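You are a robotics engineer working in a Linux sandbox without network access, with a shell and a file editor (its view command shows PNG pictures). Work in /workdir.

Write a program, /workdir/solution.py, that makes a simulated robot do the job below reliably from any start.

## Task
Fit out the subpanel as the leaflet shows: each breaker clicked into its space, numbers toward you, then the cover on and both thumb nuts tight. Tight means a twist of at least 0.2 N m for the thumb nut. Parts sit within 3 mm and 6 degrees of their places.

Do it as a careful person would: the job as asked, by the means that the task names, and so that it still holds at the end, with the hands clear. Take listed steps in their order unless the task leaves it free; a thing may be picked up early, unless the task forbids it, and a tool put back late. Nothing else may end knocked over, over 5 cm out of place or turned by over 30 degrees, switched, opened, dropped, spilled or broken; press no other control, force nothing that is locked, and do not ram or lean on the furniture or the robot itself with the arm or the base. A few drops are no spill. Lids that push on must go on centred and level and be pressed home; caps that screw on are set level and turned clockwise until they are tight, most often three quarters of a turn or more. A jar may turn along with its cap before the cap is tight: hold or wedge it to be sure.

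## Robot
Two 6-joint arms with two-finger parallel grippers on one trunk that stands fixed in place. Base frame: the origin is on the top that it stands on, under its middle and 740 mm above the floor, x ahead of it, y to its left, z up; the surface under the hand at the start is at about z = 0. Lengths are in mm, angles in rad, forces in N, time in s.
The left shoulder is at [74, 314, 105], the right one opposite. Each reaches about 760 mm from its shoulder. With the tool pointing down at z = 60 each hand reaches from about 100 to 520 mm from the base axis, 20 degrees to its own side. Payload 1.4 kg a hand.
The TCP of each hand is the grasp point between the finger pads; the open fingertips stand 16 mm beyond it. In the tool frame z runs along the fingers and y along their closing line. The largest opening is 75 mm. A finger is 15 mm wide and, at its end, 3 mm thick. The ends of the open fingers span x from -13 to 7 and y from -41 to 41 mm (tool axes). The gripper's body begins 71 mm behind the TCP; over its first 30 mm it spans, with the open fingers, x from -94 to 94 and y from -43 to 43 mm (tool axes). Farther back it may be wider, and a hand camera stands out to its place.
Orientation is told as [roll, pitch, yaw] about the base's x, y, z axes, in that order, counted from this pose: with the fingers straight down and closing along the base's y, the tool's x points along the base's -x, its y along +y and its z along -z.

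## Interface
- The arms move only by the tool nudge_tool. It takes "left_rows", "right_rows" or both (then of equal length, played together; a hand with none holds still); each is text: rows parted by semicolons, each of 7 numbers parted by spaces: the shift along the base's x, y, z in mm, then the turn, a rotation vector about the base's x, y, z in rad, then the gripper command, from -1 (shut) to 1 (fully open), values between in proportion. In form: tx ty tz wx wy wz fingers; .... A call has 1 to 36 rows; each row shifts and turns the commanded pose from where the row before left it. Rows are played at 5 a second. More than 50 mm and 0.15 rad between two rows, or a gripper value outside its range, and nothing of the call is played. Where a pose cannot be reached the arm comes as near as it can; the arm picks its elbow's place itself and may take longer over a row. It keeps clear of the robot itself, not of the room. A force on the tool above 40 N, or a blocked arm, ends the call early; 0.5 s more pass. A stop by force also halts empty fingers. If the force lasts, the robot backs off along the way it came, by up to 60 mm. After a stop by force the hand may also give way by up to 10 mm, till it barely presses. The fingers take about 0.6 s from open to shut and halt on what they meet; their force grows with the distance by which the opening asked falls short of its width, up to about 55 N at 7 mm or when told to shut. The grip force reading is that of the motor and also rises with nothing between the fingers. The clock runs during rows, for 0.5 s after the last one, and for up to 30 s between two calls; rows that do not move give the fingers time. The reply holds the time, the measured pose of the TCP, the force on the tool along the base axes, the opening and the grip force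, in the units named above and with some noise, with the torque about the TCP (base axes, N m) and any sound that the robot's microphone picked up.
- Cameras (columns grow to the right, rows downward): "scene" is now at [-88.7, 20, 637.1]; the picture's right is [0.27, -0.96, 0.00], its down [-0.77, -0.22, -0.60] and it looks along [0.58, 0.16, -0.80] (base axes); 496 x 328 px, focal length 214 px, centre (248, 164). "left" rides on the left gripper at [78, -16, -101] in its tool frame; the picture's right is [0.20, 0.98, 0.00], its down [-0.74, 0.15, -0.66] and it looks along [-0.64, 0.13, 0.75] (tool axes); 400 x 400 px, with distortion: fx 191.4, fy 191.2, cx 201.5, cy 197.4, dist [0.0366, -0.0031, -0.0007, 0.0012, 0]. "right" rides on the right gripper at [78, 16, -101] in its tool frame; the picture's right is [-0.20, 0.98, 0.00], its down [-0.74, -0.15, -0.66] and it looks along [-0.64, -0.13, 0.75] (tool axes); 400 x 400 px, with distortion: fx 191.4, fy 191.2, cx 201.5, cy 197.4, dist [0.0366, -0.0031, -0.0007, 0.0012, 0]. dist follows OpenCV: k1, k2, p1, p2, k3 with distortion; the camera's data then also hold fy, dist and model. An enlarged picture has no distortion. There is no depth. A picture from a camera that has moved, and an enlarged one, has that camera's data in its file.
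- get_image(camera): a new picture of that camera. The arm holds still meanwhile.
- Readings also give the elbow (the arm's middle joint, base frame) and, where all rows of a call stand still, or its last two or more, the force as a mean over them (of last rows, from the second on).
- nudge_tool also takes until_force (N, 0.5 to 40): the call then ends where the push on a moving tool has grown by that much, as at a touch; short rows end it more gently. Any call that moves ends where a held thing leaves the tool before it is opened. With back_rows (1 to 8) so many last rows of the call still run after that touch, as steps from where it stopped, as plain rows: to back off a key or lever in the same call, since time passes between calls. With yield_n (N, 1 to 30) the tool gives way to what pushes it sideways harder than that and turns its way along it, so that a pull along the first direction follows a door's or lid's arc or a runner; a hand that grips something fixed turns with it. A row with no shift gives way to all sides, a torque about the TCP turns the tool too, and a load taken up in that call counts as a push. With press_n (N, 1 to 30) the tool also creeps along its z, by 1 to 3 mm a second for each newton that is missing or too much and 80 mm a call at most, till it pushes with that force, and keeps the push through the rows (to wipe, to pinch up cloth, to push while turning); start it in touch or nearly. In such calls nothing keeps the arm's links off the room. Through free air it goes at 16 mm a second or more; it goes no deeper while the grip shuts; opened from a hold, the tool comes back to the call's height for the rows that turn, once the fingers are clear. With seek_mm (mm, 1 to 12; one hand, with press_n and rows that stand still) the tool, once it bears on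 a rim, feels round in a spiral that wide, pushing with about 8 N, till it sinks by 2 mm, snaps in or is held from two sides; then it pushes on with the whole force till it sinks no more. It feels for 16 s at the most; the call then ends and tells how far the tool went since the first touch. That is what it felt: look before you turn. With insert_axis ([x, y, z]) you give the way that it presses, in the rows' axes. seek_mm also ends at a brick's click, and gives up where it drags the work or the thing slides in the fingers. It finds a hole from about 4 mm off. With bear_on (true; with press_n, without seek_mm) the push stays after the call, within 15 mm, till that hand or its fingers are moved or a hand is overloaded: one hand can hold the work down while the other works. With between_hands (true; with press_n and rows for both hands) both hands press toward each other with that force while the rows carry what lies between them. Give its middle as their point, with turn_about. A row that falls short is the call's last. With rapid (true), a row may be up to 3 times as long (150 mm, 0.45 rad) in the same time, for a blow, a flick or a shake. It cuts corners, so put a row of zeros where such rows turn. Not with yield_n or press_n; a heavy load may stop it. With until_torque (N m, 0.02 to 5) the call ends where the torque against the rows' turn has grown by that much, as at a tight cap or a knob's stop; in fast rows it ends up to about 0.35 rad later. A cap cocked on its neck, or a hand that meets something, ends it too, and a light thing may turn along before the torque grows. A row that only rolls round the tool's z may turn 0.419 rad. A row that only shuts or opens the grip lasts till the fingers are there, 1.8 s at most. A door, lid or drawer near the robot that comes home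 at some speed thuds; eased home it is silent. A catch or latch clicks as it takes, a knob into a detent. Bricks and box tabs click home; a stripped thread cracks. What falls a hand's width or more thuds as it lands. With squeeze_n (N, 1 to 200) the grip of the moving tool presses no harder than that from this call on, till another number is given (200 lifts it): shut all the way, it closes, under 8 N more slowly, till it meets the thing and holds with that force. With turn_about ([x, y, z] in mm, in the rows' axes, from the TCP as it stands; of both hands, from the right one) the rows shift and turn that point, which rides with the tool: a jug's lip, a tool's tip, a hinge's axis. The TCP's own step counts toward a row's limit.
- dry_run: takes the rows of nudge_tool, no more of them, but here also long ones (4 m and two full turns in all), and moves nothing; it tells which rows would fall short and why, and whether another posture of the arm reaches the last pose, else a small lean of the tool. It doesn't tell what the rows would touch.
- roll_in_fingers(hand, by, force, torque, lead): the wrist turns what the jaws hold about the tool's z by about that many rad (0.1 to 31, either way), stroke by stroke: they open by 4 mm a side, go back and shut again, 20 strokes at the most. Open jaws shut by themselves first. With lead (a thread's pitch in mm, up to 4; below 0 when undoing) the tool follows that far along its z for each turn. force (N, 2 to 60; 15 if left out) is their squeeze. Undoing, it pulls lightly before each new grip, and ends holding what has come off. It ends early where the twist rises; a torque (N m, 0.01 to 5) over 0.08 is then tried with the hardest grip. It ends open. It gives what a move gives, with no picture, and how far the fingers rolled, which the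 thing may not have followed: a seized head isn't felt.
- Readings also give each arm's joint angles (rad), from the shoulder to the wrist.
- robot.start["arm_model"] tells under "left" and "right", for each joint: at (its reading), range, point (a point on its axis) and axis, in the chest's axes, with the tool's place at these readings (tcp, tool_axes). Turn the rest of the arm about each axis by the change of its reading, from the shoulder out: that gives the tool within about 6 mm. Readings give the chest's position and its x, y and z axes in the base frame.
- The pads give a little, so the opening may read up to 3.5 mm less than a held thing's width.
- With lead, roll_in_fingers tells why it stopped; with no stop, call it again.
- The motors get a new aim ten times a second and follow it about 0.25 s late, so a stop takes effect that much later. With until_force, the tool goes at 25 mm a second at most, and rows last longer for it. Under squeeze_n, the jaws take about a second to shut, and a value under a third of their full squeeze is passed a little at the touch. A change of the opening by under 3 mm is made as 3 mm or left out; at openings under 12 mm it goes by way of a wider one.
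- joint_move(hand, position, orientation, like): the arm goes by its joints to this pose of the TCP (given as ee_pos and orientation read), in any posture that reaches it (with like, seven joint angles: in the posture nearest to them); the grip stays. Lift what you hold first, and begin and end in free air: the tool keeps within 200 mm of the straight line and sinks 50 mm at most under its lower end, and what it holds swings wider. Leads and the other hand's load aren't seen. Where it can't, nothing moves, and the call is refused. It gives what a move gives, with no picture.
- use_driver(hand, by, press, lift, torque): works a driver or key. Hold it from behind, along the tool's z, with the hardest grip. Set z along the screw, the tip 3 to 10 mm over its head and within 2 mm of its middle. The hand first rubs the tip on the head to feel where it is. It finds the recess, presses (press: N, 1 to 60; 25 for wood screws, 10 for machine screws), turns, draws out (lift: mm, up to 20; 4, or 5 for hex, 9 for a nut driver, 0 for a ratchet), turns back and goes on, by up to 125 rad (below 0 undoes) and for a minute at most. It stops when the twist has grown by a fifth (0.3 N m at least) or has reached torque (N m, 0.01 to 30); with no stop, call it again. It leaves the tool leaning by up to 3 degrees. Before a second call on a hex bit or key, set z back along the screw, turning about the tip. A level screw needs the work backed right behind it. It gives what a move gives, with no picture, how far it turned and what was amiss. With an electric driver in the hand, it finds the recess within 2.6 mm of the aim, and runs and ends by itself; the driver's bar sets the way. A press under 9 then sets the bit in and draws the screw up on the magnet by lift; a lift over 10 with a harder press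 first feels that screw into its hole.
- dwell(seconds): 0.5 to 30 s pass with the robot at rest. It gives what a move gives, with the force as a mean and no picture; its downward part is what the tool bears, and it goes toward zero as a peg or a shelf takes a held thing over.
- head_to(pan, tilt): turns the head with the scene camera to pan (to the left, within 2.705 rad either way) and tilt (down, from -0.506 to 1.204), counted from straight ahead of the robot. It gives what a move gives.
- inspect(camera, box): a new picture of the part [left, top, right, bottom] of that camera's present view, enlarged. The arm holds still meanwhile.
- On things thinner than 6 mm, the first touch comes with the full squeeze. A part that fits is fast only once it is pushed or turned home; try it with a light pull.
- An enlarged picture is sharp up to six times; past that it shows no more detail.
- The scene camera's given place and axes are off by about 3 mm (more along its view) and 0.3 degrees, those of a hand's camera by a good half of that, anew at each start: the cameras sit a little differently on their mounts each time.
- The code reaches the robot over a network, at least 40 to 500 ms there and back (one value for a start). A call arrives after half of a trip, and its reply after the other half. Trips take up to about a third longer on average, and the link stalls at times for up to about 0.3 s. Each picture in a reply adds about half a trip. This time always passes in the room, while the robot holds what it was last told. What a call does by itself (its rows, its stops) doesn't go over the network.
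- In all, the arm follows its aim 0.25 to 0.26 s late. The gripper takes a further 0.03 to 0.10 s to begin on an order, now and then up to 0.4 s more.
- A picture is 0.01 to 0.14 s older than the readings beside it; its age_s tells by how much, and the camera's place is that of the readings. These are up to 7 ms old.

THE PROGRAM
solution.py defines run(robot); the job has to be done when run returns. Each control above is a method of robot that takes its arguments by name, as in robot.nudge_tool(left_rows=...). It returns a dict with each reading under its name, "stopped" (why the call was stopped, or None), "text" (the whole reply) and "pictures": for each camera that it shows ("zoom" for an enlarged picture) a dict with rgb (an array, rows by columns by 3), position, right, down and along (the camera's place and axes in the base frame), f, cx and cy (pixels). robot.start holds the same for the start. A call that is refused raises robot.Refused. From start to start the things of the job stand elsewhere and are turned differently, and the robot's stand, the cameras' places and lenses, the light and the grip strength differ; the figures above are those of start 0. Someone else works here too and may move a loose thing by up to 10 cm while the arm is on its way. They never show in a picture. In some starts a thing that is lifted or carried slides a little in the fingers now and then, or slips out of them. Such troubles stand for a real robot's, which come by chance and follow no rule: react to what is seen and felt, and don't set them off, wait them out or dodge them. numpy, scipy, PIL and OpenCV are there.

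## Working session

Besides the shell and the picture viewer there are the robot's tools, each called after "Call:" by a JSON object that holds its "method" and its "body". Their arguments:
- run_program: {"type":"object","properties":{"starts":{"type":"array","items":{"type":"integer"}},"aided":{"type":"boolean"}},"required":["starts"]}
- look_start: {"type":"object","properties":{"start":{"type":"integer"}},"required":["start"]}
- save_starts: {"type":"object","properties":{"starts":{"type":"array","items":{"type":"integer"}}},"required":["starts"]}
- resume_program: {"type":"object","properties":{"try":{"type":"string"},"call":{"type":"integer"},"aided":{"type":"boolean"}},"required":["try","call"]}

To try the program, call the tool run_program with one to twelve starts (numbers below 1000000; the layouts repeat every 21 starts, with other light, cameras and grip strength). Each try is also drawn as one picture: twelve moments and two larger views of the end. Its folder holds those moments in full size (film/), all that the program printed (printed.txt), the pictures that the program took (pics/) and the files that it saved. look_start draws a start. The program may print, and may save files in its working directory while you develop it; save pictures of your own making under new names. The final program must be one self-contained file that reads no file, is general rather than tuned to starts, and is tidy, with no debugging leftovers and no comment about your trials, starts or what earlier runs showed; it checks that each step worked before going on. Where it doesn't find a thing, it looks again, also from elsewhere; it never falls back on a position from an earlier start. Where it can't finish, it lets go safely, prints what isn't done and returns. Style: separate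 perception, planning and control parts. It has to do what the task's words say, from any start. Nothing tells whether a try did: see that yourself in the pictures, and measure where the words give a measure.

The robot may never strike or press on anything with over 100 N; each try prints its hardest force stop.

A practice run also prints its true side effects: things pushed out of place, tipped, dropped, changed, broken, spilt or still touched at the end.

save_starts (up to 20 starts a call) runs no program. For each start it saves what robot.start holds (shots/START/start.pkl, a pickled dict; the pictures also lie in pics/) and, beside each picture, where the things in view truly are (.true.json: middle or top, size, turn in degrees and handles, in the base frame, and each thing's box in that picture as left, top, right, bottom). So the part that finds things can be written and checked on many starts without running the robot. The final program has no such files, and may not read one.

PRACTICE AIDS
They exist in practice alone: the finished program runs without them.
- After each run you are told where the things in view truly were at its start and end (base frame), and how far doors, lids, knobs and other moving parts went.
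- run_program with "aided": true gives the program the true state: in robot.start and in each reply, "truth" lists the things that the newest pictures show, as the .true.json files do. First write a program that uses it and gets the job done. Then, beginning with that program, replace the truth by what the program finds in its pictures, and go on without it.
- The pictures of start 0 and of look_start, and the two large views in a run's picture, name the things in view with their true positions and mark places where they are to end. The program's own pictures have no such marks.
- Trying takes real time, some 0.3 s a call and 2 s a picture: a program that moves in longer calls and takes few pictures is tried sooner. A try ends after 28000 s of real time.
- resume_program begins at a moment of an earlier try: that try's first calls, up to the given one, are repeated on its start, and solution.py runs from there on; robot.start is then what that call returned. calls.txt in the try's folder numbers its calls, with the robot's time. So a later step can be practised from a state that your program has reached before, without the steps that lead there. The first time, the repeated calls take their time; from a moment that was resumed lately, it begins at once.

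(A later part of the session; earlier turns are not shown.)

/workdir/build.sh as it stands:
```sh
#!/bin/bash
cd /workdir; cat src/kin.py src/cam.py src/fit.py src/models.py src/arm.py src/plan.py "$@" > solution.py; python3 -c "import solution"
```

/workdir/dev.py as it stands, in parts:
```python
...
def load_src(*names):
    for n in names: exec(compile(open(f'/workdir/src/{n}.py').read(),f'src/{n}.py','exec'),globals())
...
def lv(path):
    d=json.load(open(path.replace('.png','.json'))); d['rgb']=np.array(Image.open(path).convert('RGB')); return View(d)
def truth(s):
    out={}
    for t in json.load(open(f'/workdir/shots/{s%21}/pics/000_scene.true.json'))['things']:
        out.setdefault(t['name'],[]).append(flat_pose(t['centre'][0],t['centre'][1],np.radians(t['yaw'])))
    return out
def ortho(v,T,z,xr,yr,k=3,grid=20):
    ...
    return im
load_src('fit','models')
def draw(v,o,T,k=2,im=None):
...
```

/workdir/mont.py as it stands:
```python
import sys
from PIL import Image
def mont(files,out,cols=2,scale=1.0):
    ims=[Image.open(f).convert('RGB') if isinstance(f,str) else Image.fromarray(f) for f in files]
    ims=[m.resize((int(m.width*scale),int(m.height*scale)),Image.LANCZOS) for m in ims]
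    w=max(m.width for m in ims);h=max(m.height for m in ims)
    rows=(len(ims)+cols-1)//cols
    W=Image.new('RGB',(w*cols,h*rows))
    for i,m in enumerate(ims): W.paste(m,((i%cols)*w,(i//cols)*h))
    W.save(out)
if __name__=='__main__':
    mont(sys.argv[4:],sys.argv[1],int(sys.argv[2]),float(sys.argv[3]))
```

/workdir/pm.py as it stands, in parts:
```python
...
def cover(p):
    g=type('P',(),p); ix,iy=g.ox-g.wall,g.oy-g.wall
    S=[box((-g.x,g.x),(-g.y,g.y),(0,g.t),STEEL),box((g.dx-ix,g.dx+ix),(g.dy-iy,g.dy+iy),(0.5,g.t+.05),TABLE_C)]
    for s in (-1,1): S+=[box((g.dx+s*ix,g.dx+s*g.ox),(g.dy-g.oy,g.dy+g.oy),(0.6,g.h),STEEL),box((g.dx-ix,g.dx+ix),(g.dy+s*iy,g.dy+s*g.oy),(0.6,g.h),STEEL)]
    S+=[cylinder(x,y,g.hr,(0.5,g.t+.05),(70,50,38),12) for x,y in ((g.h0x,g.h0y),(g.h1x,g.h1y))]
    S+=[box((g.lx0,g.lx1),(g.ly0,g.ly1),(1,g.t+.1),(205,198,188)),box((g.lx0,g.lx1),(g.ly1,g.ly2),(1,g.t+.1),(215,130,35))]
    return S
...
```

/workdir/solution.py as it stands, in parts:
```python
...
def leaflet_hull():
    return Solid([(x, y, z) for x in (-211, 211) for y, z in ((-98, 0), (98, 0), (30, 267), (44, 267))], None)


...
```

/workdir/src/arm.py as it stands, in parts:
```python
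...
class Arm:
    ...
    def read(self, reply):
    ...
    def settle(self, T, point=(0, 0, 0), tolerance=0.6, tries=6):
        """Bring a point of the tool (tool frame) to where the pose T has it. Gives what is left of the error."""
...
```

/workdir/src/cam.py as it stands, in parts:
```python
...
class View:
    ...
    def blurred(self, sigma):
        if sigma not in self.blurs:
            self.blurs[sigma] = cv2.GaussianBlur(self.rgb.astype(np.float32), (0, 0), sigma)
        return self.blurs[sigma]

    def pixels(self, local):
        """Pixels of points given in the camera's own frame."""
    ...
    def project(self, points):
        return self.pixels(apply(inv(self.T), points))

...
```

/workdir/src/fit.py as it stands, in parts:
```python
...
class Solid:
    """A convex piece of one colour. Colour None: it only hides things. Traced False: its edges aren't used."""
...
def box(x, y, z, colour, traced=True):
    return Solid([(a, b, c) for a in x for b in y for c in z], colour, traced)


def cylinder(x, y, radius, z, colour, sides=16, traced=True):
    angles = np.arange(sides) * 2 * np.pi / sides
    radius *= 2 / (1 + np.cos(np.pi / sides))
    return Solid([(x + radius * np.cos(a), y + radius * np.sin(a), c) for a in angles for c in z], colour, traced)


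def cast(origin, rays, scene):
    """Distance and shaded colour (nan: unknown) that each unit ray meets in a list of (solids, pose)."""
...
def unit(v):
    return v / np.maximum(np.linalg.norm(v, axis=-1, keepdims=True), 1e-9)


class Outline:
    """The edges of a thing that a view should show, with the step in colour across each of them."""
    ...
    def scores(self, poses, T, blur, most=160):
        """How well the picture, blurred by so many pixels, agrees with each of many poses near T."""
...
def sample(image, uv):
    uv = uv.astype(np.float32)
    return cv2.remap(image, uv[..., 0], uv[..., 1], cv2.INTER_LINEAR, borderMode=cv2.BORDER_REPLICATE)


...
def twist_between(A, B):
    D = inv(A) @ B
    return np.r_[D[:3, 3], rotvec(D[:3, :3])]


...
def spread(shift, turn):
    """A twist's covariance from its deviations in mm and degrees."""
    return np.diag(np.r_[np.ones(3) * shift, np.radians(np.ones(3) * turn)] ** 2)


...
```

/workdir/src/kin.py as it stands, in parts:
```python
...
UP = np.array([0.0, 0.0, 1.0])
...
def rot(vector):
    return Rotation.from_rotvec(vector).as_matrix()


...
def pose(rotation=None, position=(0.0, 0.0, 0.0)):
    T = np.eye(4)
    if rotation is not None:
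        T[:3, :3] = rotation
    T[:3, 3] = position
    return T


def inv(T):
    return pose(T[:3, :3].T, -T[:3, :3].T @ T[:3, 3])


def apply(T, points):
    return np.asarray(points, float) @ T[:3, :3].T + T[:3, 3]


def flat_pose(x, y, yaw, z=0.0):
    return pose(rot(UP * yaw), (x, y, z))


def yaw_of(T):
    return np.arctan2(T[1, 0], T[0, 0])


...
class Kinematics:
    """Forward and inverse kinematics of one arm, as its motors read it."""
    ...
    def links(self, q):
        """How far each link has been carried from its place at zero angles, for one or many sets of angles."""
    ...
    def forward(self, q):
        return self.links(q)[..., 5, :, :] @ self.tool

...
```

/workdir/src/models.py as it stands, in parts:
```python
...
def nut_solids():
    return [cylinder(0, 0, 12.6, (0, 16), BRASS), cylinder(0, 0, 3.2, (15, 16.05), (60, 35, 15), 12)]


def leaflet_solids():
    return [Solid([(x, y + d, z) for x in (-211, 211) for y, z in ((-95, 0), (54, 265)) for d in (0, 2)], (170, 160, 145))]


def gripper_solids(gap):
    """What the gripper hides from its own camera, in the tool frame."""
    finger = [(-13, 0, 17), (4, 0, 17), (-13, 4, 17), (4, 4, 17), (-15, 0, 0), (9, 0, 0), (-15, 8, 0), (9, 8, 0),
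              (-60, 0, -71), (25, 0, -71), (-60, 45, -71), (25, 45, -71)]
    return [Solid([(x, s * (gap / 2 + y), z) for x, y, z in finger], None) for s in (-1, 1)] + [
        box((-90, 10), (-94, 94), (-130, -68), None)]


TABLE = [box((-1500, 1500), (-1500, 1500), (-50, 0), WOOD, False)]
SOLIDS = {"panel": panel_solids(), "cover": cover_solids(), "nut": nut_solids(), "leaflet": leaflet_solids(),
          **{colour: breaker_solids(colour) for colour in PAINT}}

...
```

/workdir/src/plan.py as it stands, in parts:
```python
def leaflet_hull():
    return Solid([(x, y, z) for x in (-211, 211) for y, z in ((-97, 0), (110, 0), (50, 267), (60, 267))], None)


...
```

```bash
cd /workdir && python3 - <<'E'
s=open('src/models.py').read()
s=s.replace('''def gripper_solids(gap):''','''def leaflet_solids():
    return [Solid([(x, y + d, z) for x in (-211, 211) for y, z in ((-95, 0), (54, 265)) for d in (0, 2)], (170, 160, 145))]


def gripper_solids(gap):''')
s=s.replace('''"nut": nut_solids(),
''','''"nut": nut_solids(), "leaflet": leaflet_solids(),
''')
open('src/models.py','w').write(s)
s=open('src/plan.py').read()
s=s.replace("((-98, 0), (98, 0), (30, 267), (44, 267))","((-97, 0), (110, 0), (50, 267), (60, 267))")
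open('src/plan.py','w').write(s)
E
cat > src/find.py <<'E'
PALETTE = {"wood": (0.433, 0.328, 0.018, 75), "floor": (0.415, 0.345, 0.015, 110), "black": (0.35, 0.328, 0.035, 24),
           "steel": (0.338, 0.332, 0.018, 130), "paper": (0.355, 0.337, 0.016, 160), "red": (0.61, 0.21, 0.07, 65),
           "green": (0.25, 0.46, 0.055, 60), "blue": (0.21, 0.295, 0.06, 70), "yellow": (0.475, 0.372, 0.035, 110),
           "brass": (0.42, 0.362, 0.02, 175), "copper": (0.52, 0.28, 0.04, 75)}
CLUES = {"leaflet": (("steel", "paper"), 130, 60), "panel": (("steel", "black", "copper"), 45, 50),
         "cover": (("steel", "paper"), 3, 45), "nut": (("yellow", "brass"), 13, 7), "white": (("steel", "paper"), 56, 10),
         **{colour: ((colour,), 56, 10) for colour in ("red", "green", "blue")}, "yellow": (("yellow", "brass"), 56, 10)}
LARGE = ("leaflet", "panel", "cover")
CELL = 4.0
GRID = np.stack(np.meshgrid(np.arange(-200, 1050, CELL), np.arange(-950, 950, CELL), indexing="ij"), -1)


def shades(rgb):
    """For each pixel, the chance that it is of each colour of the palette (red and green share, spread, brightness)."""
    rgb = np.asarray(rgb, np.float32) + 8
    total = rgb.sum(-1)
    red, green, light = rgb[..., 0] / total, rgb[..., 1] / total, np.log(total / 3)
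    chances = {name: np.exp(-0.5 * (((red - r) ** 2 + 3 * (green - g) ** 2) / width ** 2
                                    + ((light - np.log(level + 8)) / 0.45) ** 2)) / width + 1e-12
               for name, (r, g, width, level) in PALETTE.items()}
    whole = sum(chances.values())
    return {name: (chance / whole).astype(np.float32) for name, chance in chances.items()}


def silhouettes(view, scene):
    """A mask of the pixels that the solids of a scene cover."""
    mask = np.zeros(view.rgb.shape[:2], np.uint8)
    for solids, T in scene:
        for solid in solids:
            local = apply(inv(view.T) @ T, solid.vertices)
            if local[:, 2].max() > 5:
                corners = view.pixels(np.maximum(local, [-np.inf, -np.inf, 5])).clip(-5000, 5000)
                cv2.fillConvexPoly(mask, cv2.convexHull(corners.round().astype(np.int32)), 1)
    return cv2.dilate(mask, np.ones((3, 3), np.uint8)).astype(np.float32)


def from_above(view, image, z):
    """A picture's values on the level plane at height z, as a map over the grid."""
    local = apply(inv(view.T), np.dstack([GRID, np.full(GRID.shape[:2], z)]))
    uv = np.where(local[..., 2:] > 0.35 * np.linalg.norm(local, axis=2, keepdims=True), view.pixels(local), -99)
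    return cv2.remap(image, *uv.astype(np.float32).transpose(2, 0, 1), cv2.INTER_LINEAR)


def candidates(views, kind, scene):
    """Places (x, y) where the colours suggest a thing of this kind, the likeliest first, each with its best view."""
    names, z, size = CLUES[kind]
    maps = []
    for view in views:
        free = 1 - silhouettes(view, scene + view.robot) * (1.0 if kind in LARGE else 0.6)
        clue = cv2.GaussianBlur(from_above(view, sum(view.shades[n] for n in names) * free, z), (0, 0), size / CELL)
        if kind not in LARGE:
            beside = ("wood", "floor") if kind == "nut" else ("black",)
            near = cv2.GaussianBlur(from_above(view, sum(view.shades[n] for n in beside), z - 12), (0, 0), 22 / CELL)
            clue *= np.minimum(near / (0.6 if kind == "nut" else 0.2), 1)
        maps.append(clue)
    evidence = np.max(maps, 0)
    peaks = np.argwhere((evidence == cv2.dilate(evidence, np.ones((9, 9), np.uint8))) & (evidence > 0.05))
    for i, j in sorted(peaks, key=lambda p: -evidence[tuple(p)]):
        point = np.r_[GRID[i, j], z]
        seeing = [v for v, m in zip(views, maps) if m[i, j] > 0.6 * evidence[i, j]]
        view = min(seeing, key=lambda v: np.abs(v.project(point) / v.size - 0.5).max())
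        offset = point - view.T[:3, 3]
        if cast(view.T[:3, 3], unit(offset)[None], scene + view.robot)[0][0] > np.linalg.norm(offset) + 10:
            yield point[:2], view


def likeness(view, kind, T, others):
    """How well the colours within a thing's outline agree with its own, from 0 to 1."""
    corners = view.project(apply(T, np.concatenate([solid.vertices for solid in SOLIDS[kind]])))
    low, high = np.maximum(corners.min(0), 0), np.minimum(corners.max(0), view.size - 1)
    uv = np.stack(np.meshgrid(*np.linspace(low, high, 40).T), -1).reshape(-1, 2)
    rays = unit(view.rays(uv))
    depth, colour = cast(view.T[:3, 3], rays, [(SOLIDS[kind], T)])
    shown = (depth < cast(view.T[:3, 3], rays, others)[0]) & np.isfinite(colour[:, 0]) & (low < high).all()
    if shown.sum() < 20:
        return 0.0
    seen, due = shades(sample(view.blurred(0.7), uv[None, shown])[0]), shades(colour[shown] * 0.8)
    groups = [("black",), ("steel", "paper"), ("red", "copper"), ("green",), ("blue",), ("yellow", "brass")]
    agreed = []
    for group in groups:
        there = sum(due[name] for name in group) > 0.5
        if there.mean() > 0.12:
            allowed = group + ("black",) * (kind in LARGE)
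            agreed.append(sum(seen[name] for name in allowed)[there].mean())
    return float(min(agreed, default=0.0))


def resting(shift, turn):
    """The covariance of a thing that stands on the table, known to so many mm and degrees."""
    return spread([shift, shift, 0.8], [0.3, 0.3, turn])


def examine(view, kind, xy, others, tries=3):
    """The best fit, at any turn, of a thing that stands near a place."""
    random, size = np.random.default_rng(0), CLUES[kind][2]
    turns = [0.0] if kind == "nut" else np.radians(np.arange(0, 360, 30))
    finds = []
    for turn in turns:
        T = flat_pose(*xy, turn)
        outline = Outline(view, SOLIDS[kind], T, others, border=-10)
        if len(outline) > 7:
            steps = random.uniform(-1, 1, (1500 if kind in LARGE else 400, 3)) * [1.3 * size, 1.3 * size, 0.3]
            poses = np.tile(np.eye(4), (len(steps), 1, 1))
            poses[:, :3, :3], poses[:, :2, 3] = rot((turn + steps[:, 2:]) * UP), xy + steps[:, :2]
            score = outline.scores(poses, T, 2.5 if kind in LARGE else 1.5, most=90)
            finds.append((score.max(), poses[score.argmax()]))
    starts = [T for _, T in sorted(finds, key=lambda find: -find[0])[:tries]]
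    fits = [settle([view], SOLIDS[kind], T, T, resting(size, 15), lambda _: others, 5.0) for T in starts]
    if fits and kind not in ("nut", "leaflet"):
        T = max(fits, key=lambda fit: fit.support).T @ flat_pose(0, 0, np.pi)
        fits.append(settle([view], SOLIDS[kind], T, T, resting(size, 15), lambda _: others, 4.0))
    return max(fits, key=lambda fit: fit.support, default=None)


def find(views, kind, scene, most=8, log=None):
    """The pose of a thing of this kind that the scene doesn't hold yet, or None."""
    best, merit = None, 0.0
    for count, (xy, view) in enumerate(candidates(views, kind, scene)):
        others = scene + view.robot + [(TABLE, np.eye(4))]
        fit = examine(view, kind, xy, others)
        if fit is not None and fit.count > 9:
            alike = likeness(view, kind, fit.T, others)
            if log is not None: log.append((xy, fit.T[:2, 3], round(fit.support, 2), fit.count, round(alike, 2)))
            if fit.support > 0.5 and alike > 0.4 and fit.support + alike / 2 > merit:
                best, merit = fit.T, fit.support + alike / 2
        if merit > 0.95 or count + 1 == most:
            break
    return None if best is None else flat_pose(*best[:2, 3], yaw_of(best))
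E
cat >> src/models.py <<'E'


def capsule(a, b, radius):
    corners = np.array([(x, y, z) for x in (-1, 0, 1) for y in (-1, 0, 1) for z in (-1, 0, 1) if x or y or z])
    return Solid(np.concatenate([end + radius * unit(corners) for end in (a, b)]), None)
E
cat > t3.py <<'E'
from dev import *
load_src('arm','plan','find')
import time
names={'kitchen subpanel':'panel','panel cover':'cover','thumb nut':'nut','subpanel leaflet':'leaflet'}
def arm_scene(kin,q):
    p=kin.points; L=kin.links(q); w=apply(kin.tool,kin.wrist)
    return [([capsule(p[1],p[2],48)],L[1]),([capsule(p[2],p[3],48)],L[2]),([capsule(p[3],w,48)],L[3]),
      (gripper_solids(75)+[capsule(np.array([-44,0,-120.]),kin.wrist,42)],kin.forward(q)),
      ([box((-45,45),(-105,105),(0,22),None),cylinder(0,0,50,(0,130),None,8)],pose(None,kin.base))]
POLE=([cylinder(0,0,62,(0,20),None),box((-60,25),(-30,30),(0,450),None)],np.eye(4))
for s in map(int,sys.argv[1:]):
    t0=time.time()
    st=pickle.load(open(f'shots/{s%21}/start.pkl','rb'))
    rob=[POLE]
    for side in('left','right'):
        k=Kinematics(st['arm_model'][side],np.array(st['chest position'])); rob+=arm_scene(k,np.array([-1.7,-0.1,1.65,1.3,np.pi/2,0]))
    fs=sorted(glob.glob(f'runs/009_start{s}/pics/0*_*.png'))[3:]
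    vs=[lv(f) for f in fs]
    for v in vs: v.shades=shades(v.blurred(0.7)); v.robot=rob
    th=[(names.get(k,k.split()[0]),T) for k,v in truth(s).items() for T in v]
    scene=[]; out=[]
    for kind in 'leaflet panel cover green red red blue blue yellow white nut nut'.split():
        log=[]
        T=find([v for v,f in zip(vs,fs) if ('scene' in f)==(kind in LARGE)],kind,scene,log=log)
        if T is None: print('  MISSING',s,kind,[TT[:2,3] for k,TT in th if k==kind],log[:4]); continue
        e=min((twist_between(TT,T) for k,TT in th if k==kind),key=lambda e:np.hypot(*e[:2]))
        scene.append((SOLIDS[kind],T))
        bad=np.hypot(*e[:2])>14 or (kind!='nut' and abs(e[5])>.15)
        b=max(log,key=lambda l:l[2]+l[4]/2)
        out.append(f'{kind[:3]}{len(log)}:{b[2]}/{b[4]}')
        if bad: print('  BAD',s,kind,e[[0,1,5]]*[1,1,57],log[:4])
    print(s,round(time.time()-t0),' '.join(out))
E
python3 t3.py 22 24 25 38
```

```text
Traceback (most recent call last):
  File "/workdir/t3.py", line 19, in <module>
    for v in vs: v.shades=shades(v.blurred(0.7)); v.robot=rob
                          ^^^^^^
NameError: name 'shades' is not defined
```

```bash
cd /workdir && sed -i "s/^load_src('fit','models')/load_src('fit','models','arm','plan','find')/" dev.py && sed -i "/^load_src/d" t3.py && python3 t3.py 22 24 25 38
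```

```text
  BAD 22 red [-18.05   7.17   1.15] [(array([508., 358.]), array([518.89, 366.57]), 0.81, 61, 0.68)]
  MISSING 22 red [array([505., 353.]), array([224., -10.])] [(array([412., 214.]), array([409.28, 207.23]), 0.39, 62, 0.32), (array([308., 134.]), array([305.6 , 138.09]), 0.23, 44, 0.41)]
  MISSING 22 white [array([615., 371.])] [(array([ 436., -950.]), array([ 428.01, -943.04]), 0.24, 43, 0.28), (array([ 420., -914.]), array([ 432.48, -931.14]), 0.33, 42, 0.01), (array([ 500., -950.]), array([ 494.87, -960.43]), 0.33, 52, 0.5), (array([608., 382.]), array([621.31, 378.89]), 0.45, 61, 0.61)]
22 7 lea2:0.87/0.96 pan1:0.71/0.98 cov2:0.77/0.98 gre1:0.92/0.61 red1:0.81/0.68 blu1:0.93/0.72 blu1:0.93/0.5 yel1:0.95/0.7 nut1:0.87/0.58 nut1:0.92/0.55
  BAD 24 leaflet [ 903.38 -277.09  -90.34] [(array([-200., -630.]), array([-239.87, -639.36]), 0.63, 32, 0.97)]
  MISSING 24 green [array([139., -22.])] [(array([ 820., -190.]), array([ 836.21, -175.21]), 0.35, 76, 0.14), (array([ 824., -166.]), array([ 833.04, -159.08]), 0.35, 78, 0.11), (array([ 928., -290.]), array([ 915.25, -296.08]), 0.26, 77, 0.0), (array([ 932., -258.]), array([ 948.2, -273.5]), 0.34, 71, 0.04)]
  MISSING 24 white [array([544., 341.])] [(array([ 856., -222.]), array([ 871.74, -217.33]), 0.32, 49, 0.26), (array([ 860., -190.]), array([ 855.57, -177.04]), 0.4, 46, 0.26), (array([1048., -206.]), array([1062.17, -214.35]), 0.5, 37, 0.1), (array([ 556., -198.]), array([ 563.54, -190.64]), 0.38, 62, 0.25)]
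24 8 lea1:0.63/0.97 pan1:0.64/0.96 cov8:0.66/0.98 red1:0.77/0.81 red1:0.78/0.65 blu1:0.84/0.71 blu1:0.89/0.58 yel1:0.83/0.69 nut1:0.93/0.48 nut1:0.88/0.47
  BAD 25 leaflet [973.43  84.86 -69.69] [(array([-200., -606.]), array([-252.37, -553.3 ]), 0.66, 31, 0.99)]
  MISSING 25 red [array([634., 339.]), array([231.,  34.])] [(array([204.,  42.]), array([209.17,  46.3 ]), 0.32, 55, 0.14), (array([448., 230.]), array([434.93, 219.15]), 0.44, 50, 0.3), (array([ 612., -170.]), array([ 597.3 , -165.06]), 0.44, 45, 0.13), (array([372., 126.]), array([380.85, 136.54]), 0.39, 50, 0.31)]
  MISSING 25 blue [array([110.,  14.]), array([648., 431.])] [(array([ 728., -118.]), array([ 716.94, -128.83]), 0.38, 54, 0.1), (array([ 584., -178.]), array([ 580.64, -187.81]), 0.53, 58, 0.08), (array([-92., -26.]), array([-79.82, -24.17]), 0.14, 67, 0.2), (array([-80.,  42.]), array([-80.97,  50.67]), 0.16, 66, 0.12)]
  MISSING 25 nut [array([279., -18.]), array([189., -22.])] [(array([  20., -578.]), array([  11.5 , -575.31]), 0.03, 28, 0.23), (array([952., 946.]), array([958.63, 940.01]), 0.06, 27, 0.11), (array([1000.,  946.]), array([1011.58,  956.31]), 0.27, 29, 0.12), (array([1048.,  898.]), array([1048.56,  886.71]), 0.07, 29, 0.13)]
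  MISSING 25 nut [array([279., -18.]), array([189., -22.])] [(array([  20., -578.]), array([  11.5 , -575.31]), 0.03, 28, 0.23), (array([952., 946.]), array([958.63, 940.01]), 0.06, 27, 0.11), (array([1000.,  946.]), array([1011.58,  956.31]), 0.27, 29, 0.12), (array([1048.,  898.]), array([1048.56,  886.71]), 0.07, 29, 0.13)]
25 9 lea1:0.66/0.99 pan1:0.68/0.9 cov8:0.73/0.98 gre1:0.91/0.68 red1:0.81/0.77 blu1:0.86/0.78 yel1:0.89/0.74 whi5:0.95/0.8
  BAD 38 leaflet [-73.51  -0.66   0.08] [(array([ 928., -950.]), array([ 967.99, -896.1 ]), 0.55, 24, 0.75), (array([876., -62.]), array([967.83, -85.44]), 0.48, 54, 0.64), (array([556., -46.]), array([613.45, -12.25]), 0.54, 117, 0.79), (array([232., 114.]), array([274.95,  39.87]), 0.36, 155, 0.57)]
  MISSING 38 nut [array([ 586., -283.]), array([ 540., -445.])] [(array([-92., 866.]), array([-93.75, 871.28]), 0.17, 27, 0.36), (array([-76., 886.]), array([-87.63, 877.91]), 0.14, 27, 0.33), (array([-100.,  726.]), array([-100.  ,  734.25]), 0.08, 27, 0.38), (array([-100.,  762.]), array([-108.65,  764.92]), 0.03, 28, 0.36)]
38 7 lea8:0.54/0.79 pan1:0.61/0.98 cov1:0.71/0.99 gre1:0.89/0.75 red1:0.82/0.47 red1:0.87/0.68 blu1:0.85/0.77 blu1:0.93/0.64 yel1:0.95/0.57 whi6:0.92/0.61 nut1:0.84/0.59
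```

```bash
cd /workdir && cat > t4.py <<'E'
from dev import *
v=lv('runs/009_start22/pics/009_zoom.png')
im=ortho(v,np.eye(4),0,(-140,160),(-120,120),k=2)
v2=lv('runs/009_start38/pics/013_zoom.png')
im2=ortho(v2,np.eye(4),0,(-140,160),(-120,120),k=2)
print(v.T[:3,3],v2.T[:3,3])
mont([im,im2],'/tmp/m.png',2)
E
python3 t4.py; ls runs/008_start0/pics | head -30
```

```text
[-94.6  31.7 635.2] [-94.5 -31.6 635.4]
000_left.json
000_left.png
000_right.json
000_right.png
000_scene.json
000_scene.png
002_left.json
002_left.png
005_left.json
005_left.png
082_zoom.json
082_zoom.png
089_left.json
089_left.png
092_zoom.json
092_zoom.png
094_left.json
094_left.png
097_zoom.json
097_zoom.png
105_zoom.json
105_zoom.png
107_zoom.json
107_zoom.png
111_zoom.json
111_zoom.png
117_zoom.json
117_zoom.png
123_zoom.json
123_zoom.png
```

View /tmp/m.png

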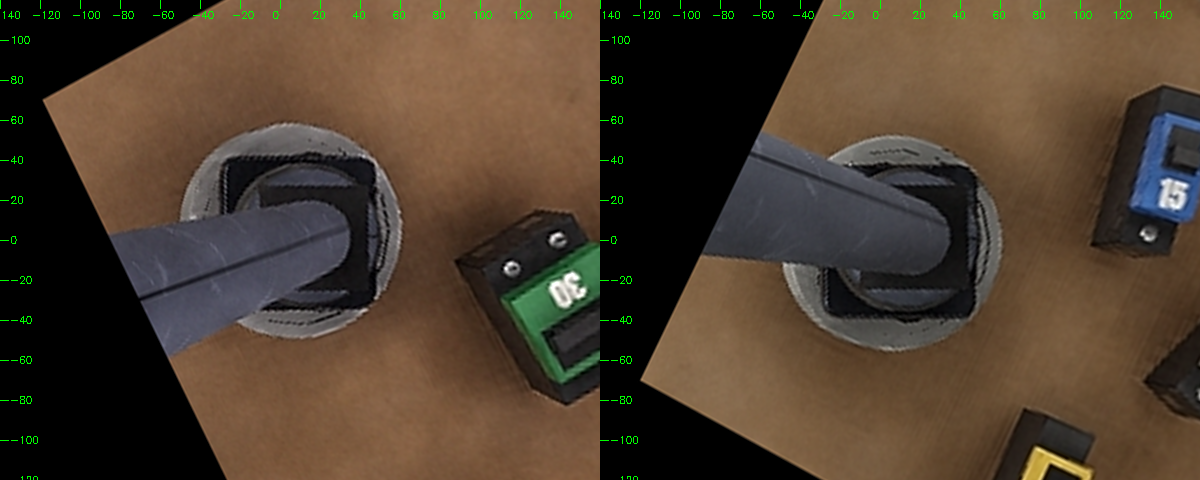

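```bash
cd /workdir && cat >> src/models.py <<'E'


MAST = [cylinder(2, 0, 56, (0, 25), None), box((-38, 38), (-38, 38), (0, 110), None),
        capsule(np.array([0.0, 0, 90]), np.array([-140.0, 0, 500]), 22)]
FOOT = [box((-42, 42), (-103, 103), (0, 22), None), cylinder(0, 0, 50, (0, 150), None, 8)]
E
python3 - <<'E'
s=open('/workdir/t3.py').read()
s=s.replace("POLE=([cylinder(0,0,62,(0,20),None),box((-60,25),(-30,30),(0,450),None)],np.eye(4))","POLE=(MAST,np.eye(4))").replace(">14 or",">22 or").replace(",log[:4]",",[(*l[1].round().tolist(),*l[2:]) for l in log[:5]]")
open('/workdir/t3.py','w').write(s)
s=open('/workdir/src/find.py').read()
s=s.replace('''    evidence = np.max(maps, 0)
''','''    evidence = np.max(maps, 0) * WITHIN_REACH
''')
s=s.replace('''indexing="ij"), -1)
''','''indexing="ij"), -1)
WITHIN_REACH = np.hypot(np.maximum(GRID[..., 0] - 60, -4 * (GRID[..., 0] - 60)), np.abs(GRID[..., 1]) - 300) < 880
''')
s=s.replace('''        if fit is not None and fit.count > 9:''','''        if fit is not None and fit.count > (60 if kind in LARGE else 9):''')
s=s.replace("(1500 if kind in LARGE else 400, 3)) * [1.3 * size, 1.3 * size, 0.3]","(3000 if kind in LARGE else 400, 3)) * [1.8 * size, 1.8 * size, 0.3]")
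open('/workdir/src/find.py','w').write(s)
E
(python3 t3.py 22 24 25 27 31 32 > /tmp/a.txt & python3 t3.py 33 35 36 38 39 >/tmp/b.txt; wait; cat /tmp/a.txt /tmp/b.txt)
```

```text
  BAD 22 white [-20.77   7.95   0.3 ] [(448.0, -978.0, 0.28, 48, 0.11), (421.0, -935.0, 0.19, 32, 0.22), (500.0, -948.0, 0.3, 49, 0.4), (631.0, 387.0, 0.95, 59, 0.79)]
22 6 lea1:0.87/0.96 pan1:0.71/0.98 cov2:0.77/0.98 gre1:0.86/0.63 red1:0.81/0.68 red1:0.88/0.48 blu1:0.93/0.72 blu1:0.91/0.59 yel1:0.95/0.7 whi4:0.95/0.79 nut1:0.88/0.58 nut1:0.89/0.52
24 6 lea1:0.95/0.98 pan1:0.64/0.96 cov2:0.67/0.98 gre1:0.82/0.73 red1:0.77/0.81 red1:0.82/0.71 blu1:0.84/0.71 blu1:0.88/0.68 yel1:0.83/0.69 whi1:0.87/0.8 nut1:0.88/0.49 nut1:0.88/0.47
25 6 lea1:0.97/0.97 pan1:0.68/0.9 cov2:0.72/0.98 gre1:0.91/0.72 red1:0.81/0.77 red1:0.86/0.45 blu1:0.85/0.78 blu1:0.89/0.58 yel1:0.89/0.74 whi5:0.95/0.8 nut1:0.93/0.5 nut1:0.93/0.43
27 7 lea1:0.98/0.97 pan1:0.7/0.94 cov3:0.72/0.98 gre1:0.79/0.78 red1:0.84/0.82 red1:0.94/0.73 blu1:0.82/0.77 blu1:0.81/0.71 yel1:0.94/0.77 whi4:0.95/0.82 nut1:0.89/0.71 nut1:0.89/0.69
31 7 lea1:0.93/0.96 pan1:0.67/0.97 cov2:0.69/0.98 gre1:0.88/0.73 red1:0.86/0.74 red1:0.9/0.79 blu1:0.88/0.8 blu1:0.8/0.74 yel1:0.91/0.73 whi2:0.97/0.83 nut1:0.92/0.52 nut1:0.93/0.52
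32 6 lea1:0.93/0.98 pan1:0.71/0.96 cov2:0.68/0.98 gre1:0.87/0.77 red1:0.85/0.85 red1:0.76/0.84 blu1:0.88/0.76 blu1:0.82/0.72 yel1:0.95/0.8 whi2:0.92/0.84 nut1:0.9/0.56 nut1:0.87/0.52
33 8 lea1:0.98/0.97 pan2:0.7/0.93 cov3:0.69/0.98 gre1:0.87/0.73 red1:0.82/0.76 red1:0.79/0.79 blu1:0.77/0.72 blu1:0.89/0.69 yel1:0.91/0.72 whi6:0.9/0.75 nut1:0.89/0.73 nut1:0.74/0.8
  MISSING 35 blue [array([ 249., -590.]), array([232., 225.])] [(582.0, 929.0, 0.3, 54, 0.15), (658.0, 933.0, 0.15, 53, 0.05)]
  MISSING 35 nut [array([ 503., -296.]), array([ 358., -408.])] [(350.0, -408.0, 0.9, 44, 0.38), (557.0, 879.0, 0.36, 28, 0.14), (412.0, 605.0, 0.26, 28, 0.16), (540.0, 842.0, 0.15, 28, 0.16), (840.0, 628.0, 0.04, 28, 0.15)]
35 7 lea2:0.93/0.96 pan1:0.64/0.96 cov1:0.75/0.98 gre1:0.81/0.71 red1:0.82/0.79 red1:0.79/0.61 blu1:0.91/0.79 yel1:0.89/0.64 whi7:0.9/0.67 nut2:0.94/0.5
36 6 lea1:0.96/0.97 pan1:0.68/0.96 cov2:0.69/0.99 gre1:0.93/0.74 red1:0.86/0.67 red1:0.86/0.73 blu1:0.9/0.74 blu1:0.96/0.7 yel1:0.94/0.71 whi1:0.95/0.76 nut1:0.89/0.63 nut1:0.89/0.52
  MISSING 38 nut [array([ 586., -283.]), array([ 540., -445.])] [(-91.0, 874.0, 0.16, 27, 0.34), (-89.0, 876.0, 0.15, 27, 0.34), (-100.0, 739.0, 0.09, 27, 0.38), (-99.0, 774.0, 0.11, 28, 0.38), (-100.0, 660.0, 0.09, 27, 0.35)]
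38 7 lea2:0.94/0.97 pan1:0.61/0.98 cov1:0.72/0.99 gre1:0.9/0.75 red1:0.89/0.73 red1:0.82/0.46 blu1:0.85/0.77 blu1:0.9/0.61 yel1:0.93/0.66 whi6:0.91/0.73 nut1:0.83/0.59
39 7 lea1:0.9/0.92 pan1:0.72/0.94 cov2:0.7/0.96 gre1:0.78/0.75 red1:0.78/0.75 red1:0.89/0.77 blu1:0.76/0.78 blu1:0.81/0.66 yel1:0.94/0.61 whi3:0.93/0.81 nut1:0.91/0.51 nut1:0.87/0.42
```

```bash
cd /workdir && sed -i 's/alike > 0.4 and/alike > 0.3 and/' src/find.py
sed -n '/^def run/,$p' runs/008_start0/solution.py; cat runs/008_start0/printed.txt | cut -c1-200 | head -60; python3 - <<'E'
import pickle
st=pickle.load(open('shots/0/start.pkl','rb'))
print([k for k in st]); print(st['arm_model']['left']['range'])
E
```

```text
def run(robot):
    things=things_of(robot); panel=things[0]
    arm=Arm(robot,'left'); pl=Planner(arm,things)
    def goto(T,load=None,ignore=()):
        q=pl.reach(T); way=pl.route(arm.q,q,arm.gap,load,ignore); print('route',len(way),arm.follow(way))
    def seen(v,thing,cov,extra=()):
        tool=arm.pose(); F=gripper_solids(arm.gap)
        return locate([v],SOLIDS[thing.kind],thing.T,cov+carried(arm.doubt(),inv(tool)@thing.T),lambda T:[(TABLE,T),(F,tool)]+list(extra))
    def calib(extra=()):
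        v=arm.view(); f=seen(v,panel,spread(.1,.01),extra); tool=panel.T@inv(f.T)@arm.pose()
        print('calib %.2f'%f.support,dg(twist_between(arm.pose(),tool))); arm.learn(tool,carried(f.cov,inv(f.T)@arm.pose()))
    for x,l in ((-30,.3),(60,0)):
        goto(panel.T@pose(None,(x,0,0))@gripT(1,l,135)); calib()
    # stiffness: press on the table
    arm.open_to(0)
    for yaw in (0,1.3):
        T=flat_pose(330,400,yaw)@pose(TOOL_DOWN,(0,0,30)); goto(T); print('settle',dg(arm.settle(T)))
        for d in range(10,50,5):
            arm.follow(arm.line(pose(None,(0,0,-d))@T,pose(None,(0,0,5-d))@T),rest=2)
            tau=arm.kin.jacobian(arm.motor).T@np.r_[arm.force,np.array(arm.reply['left_torque'])*1000]/1000
            print(d,arm.pose()[:3,3],'F',arm.force,'T',arm.reply['left_torque'],'lag',(arm.motor-arm.command)*1000,'tau',np.round(tau*100),arm.reply['stopped'])
            if arm.reply['stopped'] or arm.force[2]>28: break
        arm.follow(arm.line(T))
    arm.open_to(62)
    rng=np.random.default_rng(0); T0=panel.T@pose(None,(30,0,0))@gripT(1,0.1,125); goto(T0)
    for i in range(10):
        T=pose(None,rng.uniform(-4,4,3))@T0; t=arm.reply['time_s']; e=arm.settle(T); print('settle',dg(e),'%.1f s'%(arm.reply['time_s']-t))
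    print(arm.drag*1000)
    b=[t for t in things if t.kind=='red'][1]
    G=gripT(1,0.1,58)
    goto(pose(None,(0,0,45))@b.T@G); v=arm.view((100,0,320,220)); f=seen(v,b,spread([3,3,.3],[.1,.1,3])); print('breaker %.2f'%f.support,dg(twist_between(b.T,f.T))); b.T=f.T
    print(dg(arm.settle(pose(None,(0,0,30))@b.T@G,tolerance=1)))
    arm.follow(arm.line(b.T@G),speed=10); print(dg(arm.settle(b.T@G,tolerance=1,tries=2)))
    arm.open_to(0,5); print(arm.reply['text']); arm.view()
    H=inv(arm.pose())@b.T
    arm.follow(arm.line(pose(None,(0,0,40))@arm.pose()),speed=10)
    v=arm.view((100,60,300,260)); tool=arm.pose(); F=gripper_solids(arm.gap)
    f=locate([v],SOLIDS['red'],tool@H,spread(2,2),lambda T:[(TABLE,np.eye(4)),(F,tool)]); print('inhand %.2f'%f.support,dg(twist_between(tool@H,f.T)),np.sqrt(np.diag(f.cov))*[1,1,1,57,57,57]); H=inv(tool)@f.T
    slot=pose(None,(-1.5*PITCH,0,SEAT_Z))
    goto(panel.T@pose(None,(0,0,25+45))@slot@inv(H),('red',H),[b]); arm.view()
    pickle.dump((arm.errors,H),open('state.pkl','wb'))
    def measure():
        nonlocal H
        v=arm.view((70,0,330,260)); tool=arm.pose()
        f=seen(v,panel,spread(.1,.01),[(SOLIDS['red'],tool@H)])
        g=locate([v],SOLIDS['red'],tool@H,spread(.7,.7),lambda T:[(SOLIDS['panel'],f.T),(F,tool)])
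        print('  panel %.2f'%f.support,dg(twist_between(panel.T,f.T)),'held %.2f'%g.support,dg(twist_between(tool@H,g.T)),'rel',dg(twist_between(f.T@slot,tool@H)),[(t['name'],t['centre'],t['tilt']) for t in arm.reply.get('truth',[]) if t['name']=='red breaker' and t['centre'][2]>40])
        return f.T
    P=panel.T
    arm.follow(arm.line(P@pose(None,(0,0,24))@slot@inv(H)),speed=15)
    for i in range(3):
        P=measure(); print(dg(arm.settle(P@pose(None,(0,0,21))@slot@inv(H),H[:3,3])))
    P=measure()
    for z in range(18,-32,-3):
        arm.follow([arm.solve(P@pose(None,(0,0,z))@slot@inv(H))[0]] if z>14 else [arm.solve(P@pose(None,(0,0,z))@slot@inv(H))[0]],rest=1)
        print(z,dg(twist_between(P@slot,arm.pose()@H)),arm.force,arm.reply['stopped'],[l for l in arm.reply['text'].split('\n') if 'ound' in l or 'lick' in l])
        if z in (6,-6,-30): measure()
        if arm.reply['stopped']: break
    print(arm.reply['text'])
    arm.follow([arm.q],rest=2); arm.open_to(60); arm.follow(arm.line(pose(None,(0,0,20))@arm.pose())); arm.view()
route 2 True
calib 0.77 [-0.2 -3.7 -3.2  2.6 -0.9 -3.4]
route 1 True
calib 0.78 [-0.8 -0.4  2.1 -0.  -0.7 -0.3]
route 3 True
settle [ 0.3  0.   1.1  0.1  0.1 -0.1]
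10 [329.1 400.3  19.5] F [ 0.7 -1.1  1.2] T [-0.04, 0.04, 0.0] lag [  2.2 -17.7  -8.7  10.4 -11.3  -7.8] tau [ 36. -29. -28.   3. -22.   5.] None
15 [329.5 399.9  15.5] F [-0.4  0.7  4.1] T [-0.04, 0.02, -0.01] lag [ -5.8 -17.6 -12.9  15.3 -10.2  -6.5] tau [ -22. -103.  -64.   29.   16.   -4.] None
20 [329.4 399.9  15.2] F [0.9 0.9 7.9] T [-0.06, 0.02, 0.01] lag [ -6.1 -24.2 -24.   33.8 -10.2  -5.5] tau [ -16. -214. -175.   19.   17.   -3.] None
25 [329.4 399.9  15. ] F [ 1.9  0.6 12. ] T [-0.08, 0.04, -0.02] lag [ -6.1 -31.8 -34.4  51.9 -10.2  -4.5] tau [   4. -328. -275.   23.   12.   -5.] None
30 [329.1 399.9  14.6] F [ 3.6  0.4 15.5] T [-0.04, 0.04, -0.03] lag [ -5.  -39.5 -43.9  70.   -8.1  -2.3] tau [  27. -435. -391.    4.   10.   -5.] None
35 [329.4 399.8  14.5] F [ 3.  0. 18.] T [-0.07, 0.03, 0.05] lag [ -0.1 -48.  -53.5  87.4   0.1   9.1] tau [  24. -495. -412.   33.   10.    4.] None
40 [329.  400.5  14.4] F [ 3.5 -0.5 22.2] T [0.0, 0.04, -0.01] lag [  9.1 -61.7 -57.4 100.1  16.7   9.9] tau [  48. -609. -501.   44.   12.    1.] None
45 [328.7 400.4  14. ] F [ 3.7 -0.8 24.9] T [-0.04, 0.03, 0.02] lag [  9.1 -71.8 -64.  116.2  16.7  10.7] tau [  55. -680. -553.   55.    6.    6.] None
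route 2 True
settle [ 0.  -0.3 -0.5 -0.1  0.  -0. ]
10 [328.8 399.6  19.1] F [ 0.2 -0.7  1.2] T [0.0, 0.06, 0.05] lag [  4.5 -16.7  -8.4  11.4  11.1  11.9] tau [ 16. -25. -13.  14. -13.   7.] None
15 [328.5 399.7  14.7] F [-0.8 -0.1  2.8] T [0.03, 0.01, 0.04] lag [  3.3 -17.8  -9.1  13.6   9.8  12.1] tau [ -9. -66. -26.  30.  -2.   0.] None
20 [328.9 400.1  14.6] F [0.1 0.4 7.1] T [0.09, 0.04, 0.04] lag [  1.5 -24.2 -22.3  32.9   9.   11.9] tau [ -14. -188. -142.   24.   -8.    3.] None
25 [328.8 399.5  14.2] F [ 1.2  2.8 11.8] T [0.15, -0.04, 0.09] lag [ -7.5 -33.6 -29.9  48.7   8.5   8.1] tau [ -73. -338. -309.  -15.    7.    9.] None
30 [329.3 399.7  14.1] F [-0.6  1.5 13.6] T [0.14, -0.01, 0.04] lag [ -7.5 -41.1 -41.9  67.5   8.  -10.4] tau [ -50. -363. -265.   48.   -5.   -2.] None
35 [329.3 399.7  14.1] F [-1.2  1.9 17.7] T [0.2, -0.03, 0.06] lag [ -7.5 -50.  -52.1  86.5   7.4 -10.4] tau [ -68. -471. -333.   70.   -3.   -4.] None
40 [328.9 399.5  13.7] F [ 0.   2.9 22. ] T [0.22, -0.05, 0.06] lag [ -7.5 -59.4 -59.8 104.4   6.9 -10.7] tau [ -83. -599. -467.   50.  -10.   -1.] None
45 [329.  399.4  13.4] F [-0.6  2.7 25.4] T [0.29, -0.07, 0.04] lag [ -7.5 -73.1 -63.5 116.8   5.7 -10.8] tau [ -82. -687. -517.   71.  -14.   -5.] None
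route 3 True
settle [-0.   0.2 -0.9 -0.2  0.1 -0.2] 1.2 s
settle [ 0.3  0.   0.2 -0.2 -0.1 -0.3] 7.3 s
settle [ 0.3 -0.2  0.5 -0.1  0.1  0.2] 2.5 s
settle [ 0.   0.   0.6 -0.2 -0.1 -0.1] 2.5 s
settle [ 0.2  0.1 -0.  -0.3  0.2 -0.2] 2.4 s
settle [-0.1  0.2 -0.7  0.1  0.1 -0.1] 1.2 s
settle [ 0.2 -0.1  0.4 -0.  -0.1 -0.1] 2.5 s
settle [-0.1  0.4  0.1 -0.3  0.4  0. ] 7.4 s
settle [ 0.2  0.1  0.1 -0.5  0.1  0.1] 3.6 s
settle [-0.2  0.3 -0.1  0.1 -0.   0.4] 6.2 s
[[ 3.9 18.4 14.1  9.1  8.4 10.1]
 [ 5.  23.5 19.8 12.8  9.3 11.3]]
route 2 True
breaker 0.69 [-1.   1.3  0.7  0.4  0.  -0.4]
[-0.1  0.1  0.3  0.1  0.1 -0. ]
[ 1.5 -1.3 -6.7  0.2 -0.7 -0.1]
time_s: 102.8
left_ee_pos: [244.0, 11.0, 64.5]
left_orientation: [0.042, -0.08, 0.663]
left_contact_force: [0.8, -1.0, 11.3]
left_mean force: [1.23, -0.91, 11.1]
left_torque: [0.34, 0.26, -0.04]
left_finger_gap: 43.4
left_grasp_force: 55.1
left_joint angles: [0.915, 0.321, 0.0, 1.681, 1.182, 1.651, 1.581]
left_elbow: [123.0, 218.0, 355.0]
right_ee_pos: [305.3, -294.6, 127.3]
right_orientation: [0.012, 0.002, -0.002]
right_contact_force: [0.1, -1.0, -1.0]
right_mean force: [-0.15, 0.11, 0.13]
right_torque: [0.0, -0.01, -0.01]
right_finger_gap: 75.0
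right_grasp_force: 0.0
right_joint angles: [0.012, 0.066, 0.0, 1.747, 1.328, 1.559, 0.014]
right_elbow: [98.1, -300.1, 368.2]
['stopped', 'text', 'time_s', 'left_ee_pos', 'left_orientation', 'left_contact_force', 'left_torque', 'left_finger_gap', 'left_grasp_force', 'left_joint angles', 'left_elbow', 'right_ee_pos', 'right_orientation', 'right_contact_force', 'right_torque', 'right_finger_gap', 'right_grasp_force', 'right_joint angles', 'right_elbow', 'chest position', 'chest axes', 'head pan, tilt', 'pictures', 'arm_model']
[[-2.58309, 3.01942], [-1.53589, 2.05949], [0.0, 0.0], [0.03491, 3.05433], [-1.53589, 1.53589], [0.03491, 3.10669], [-2.05949, 2.05949]]
```

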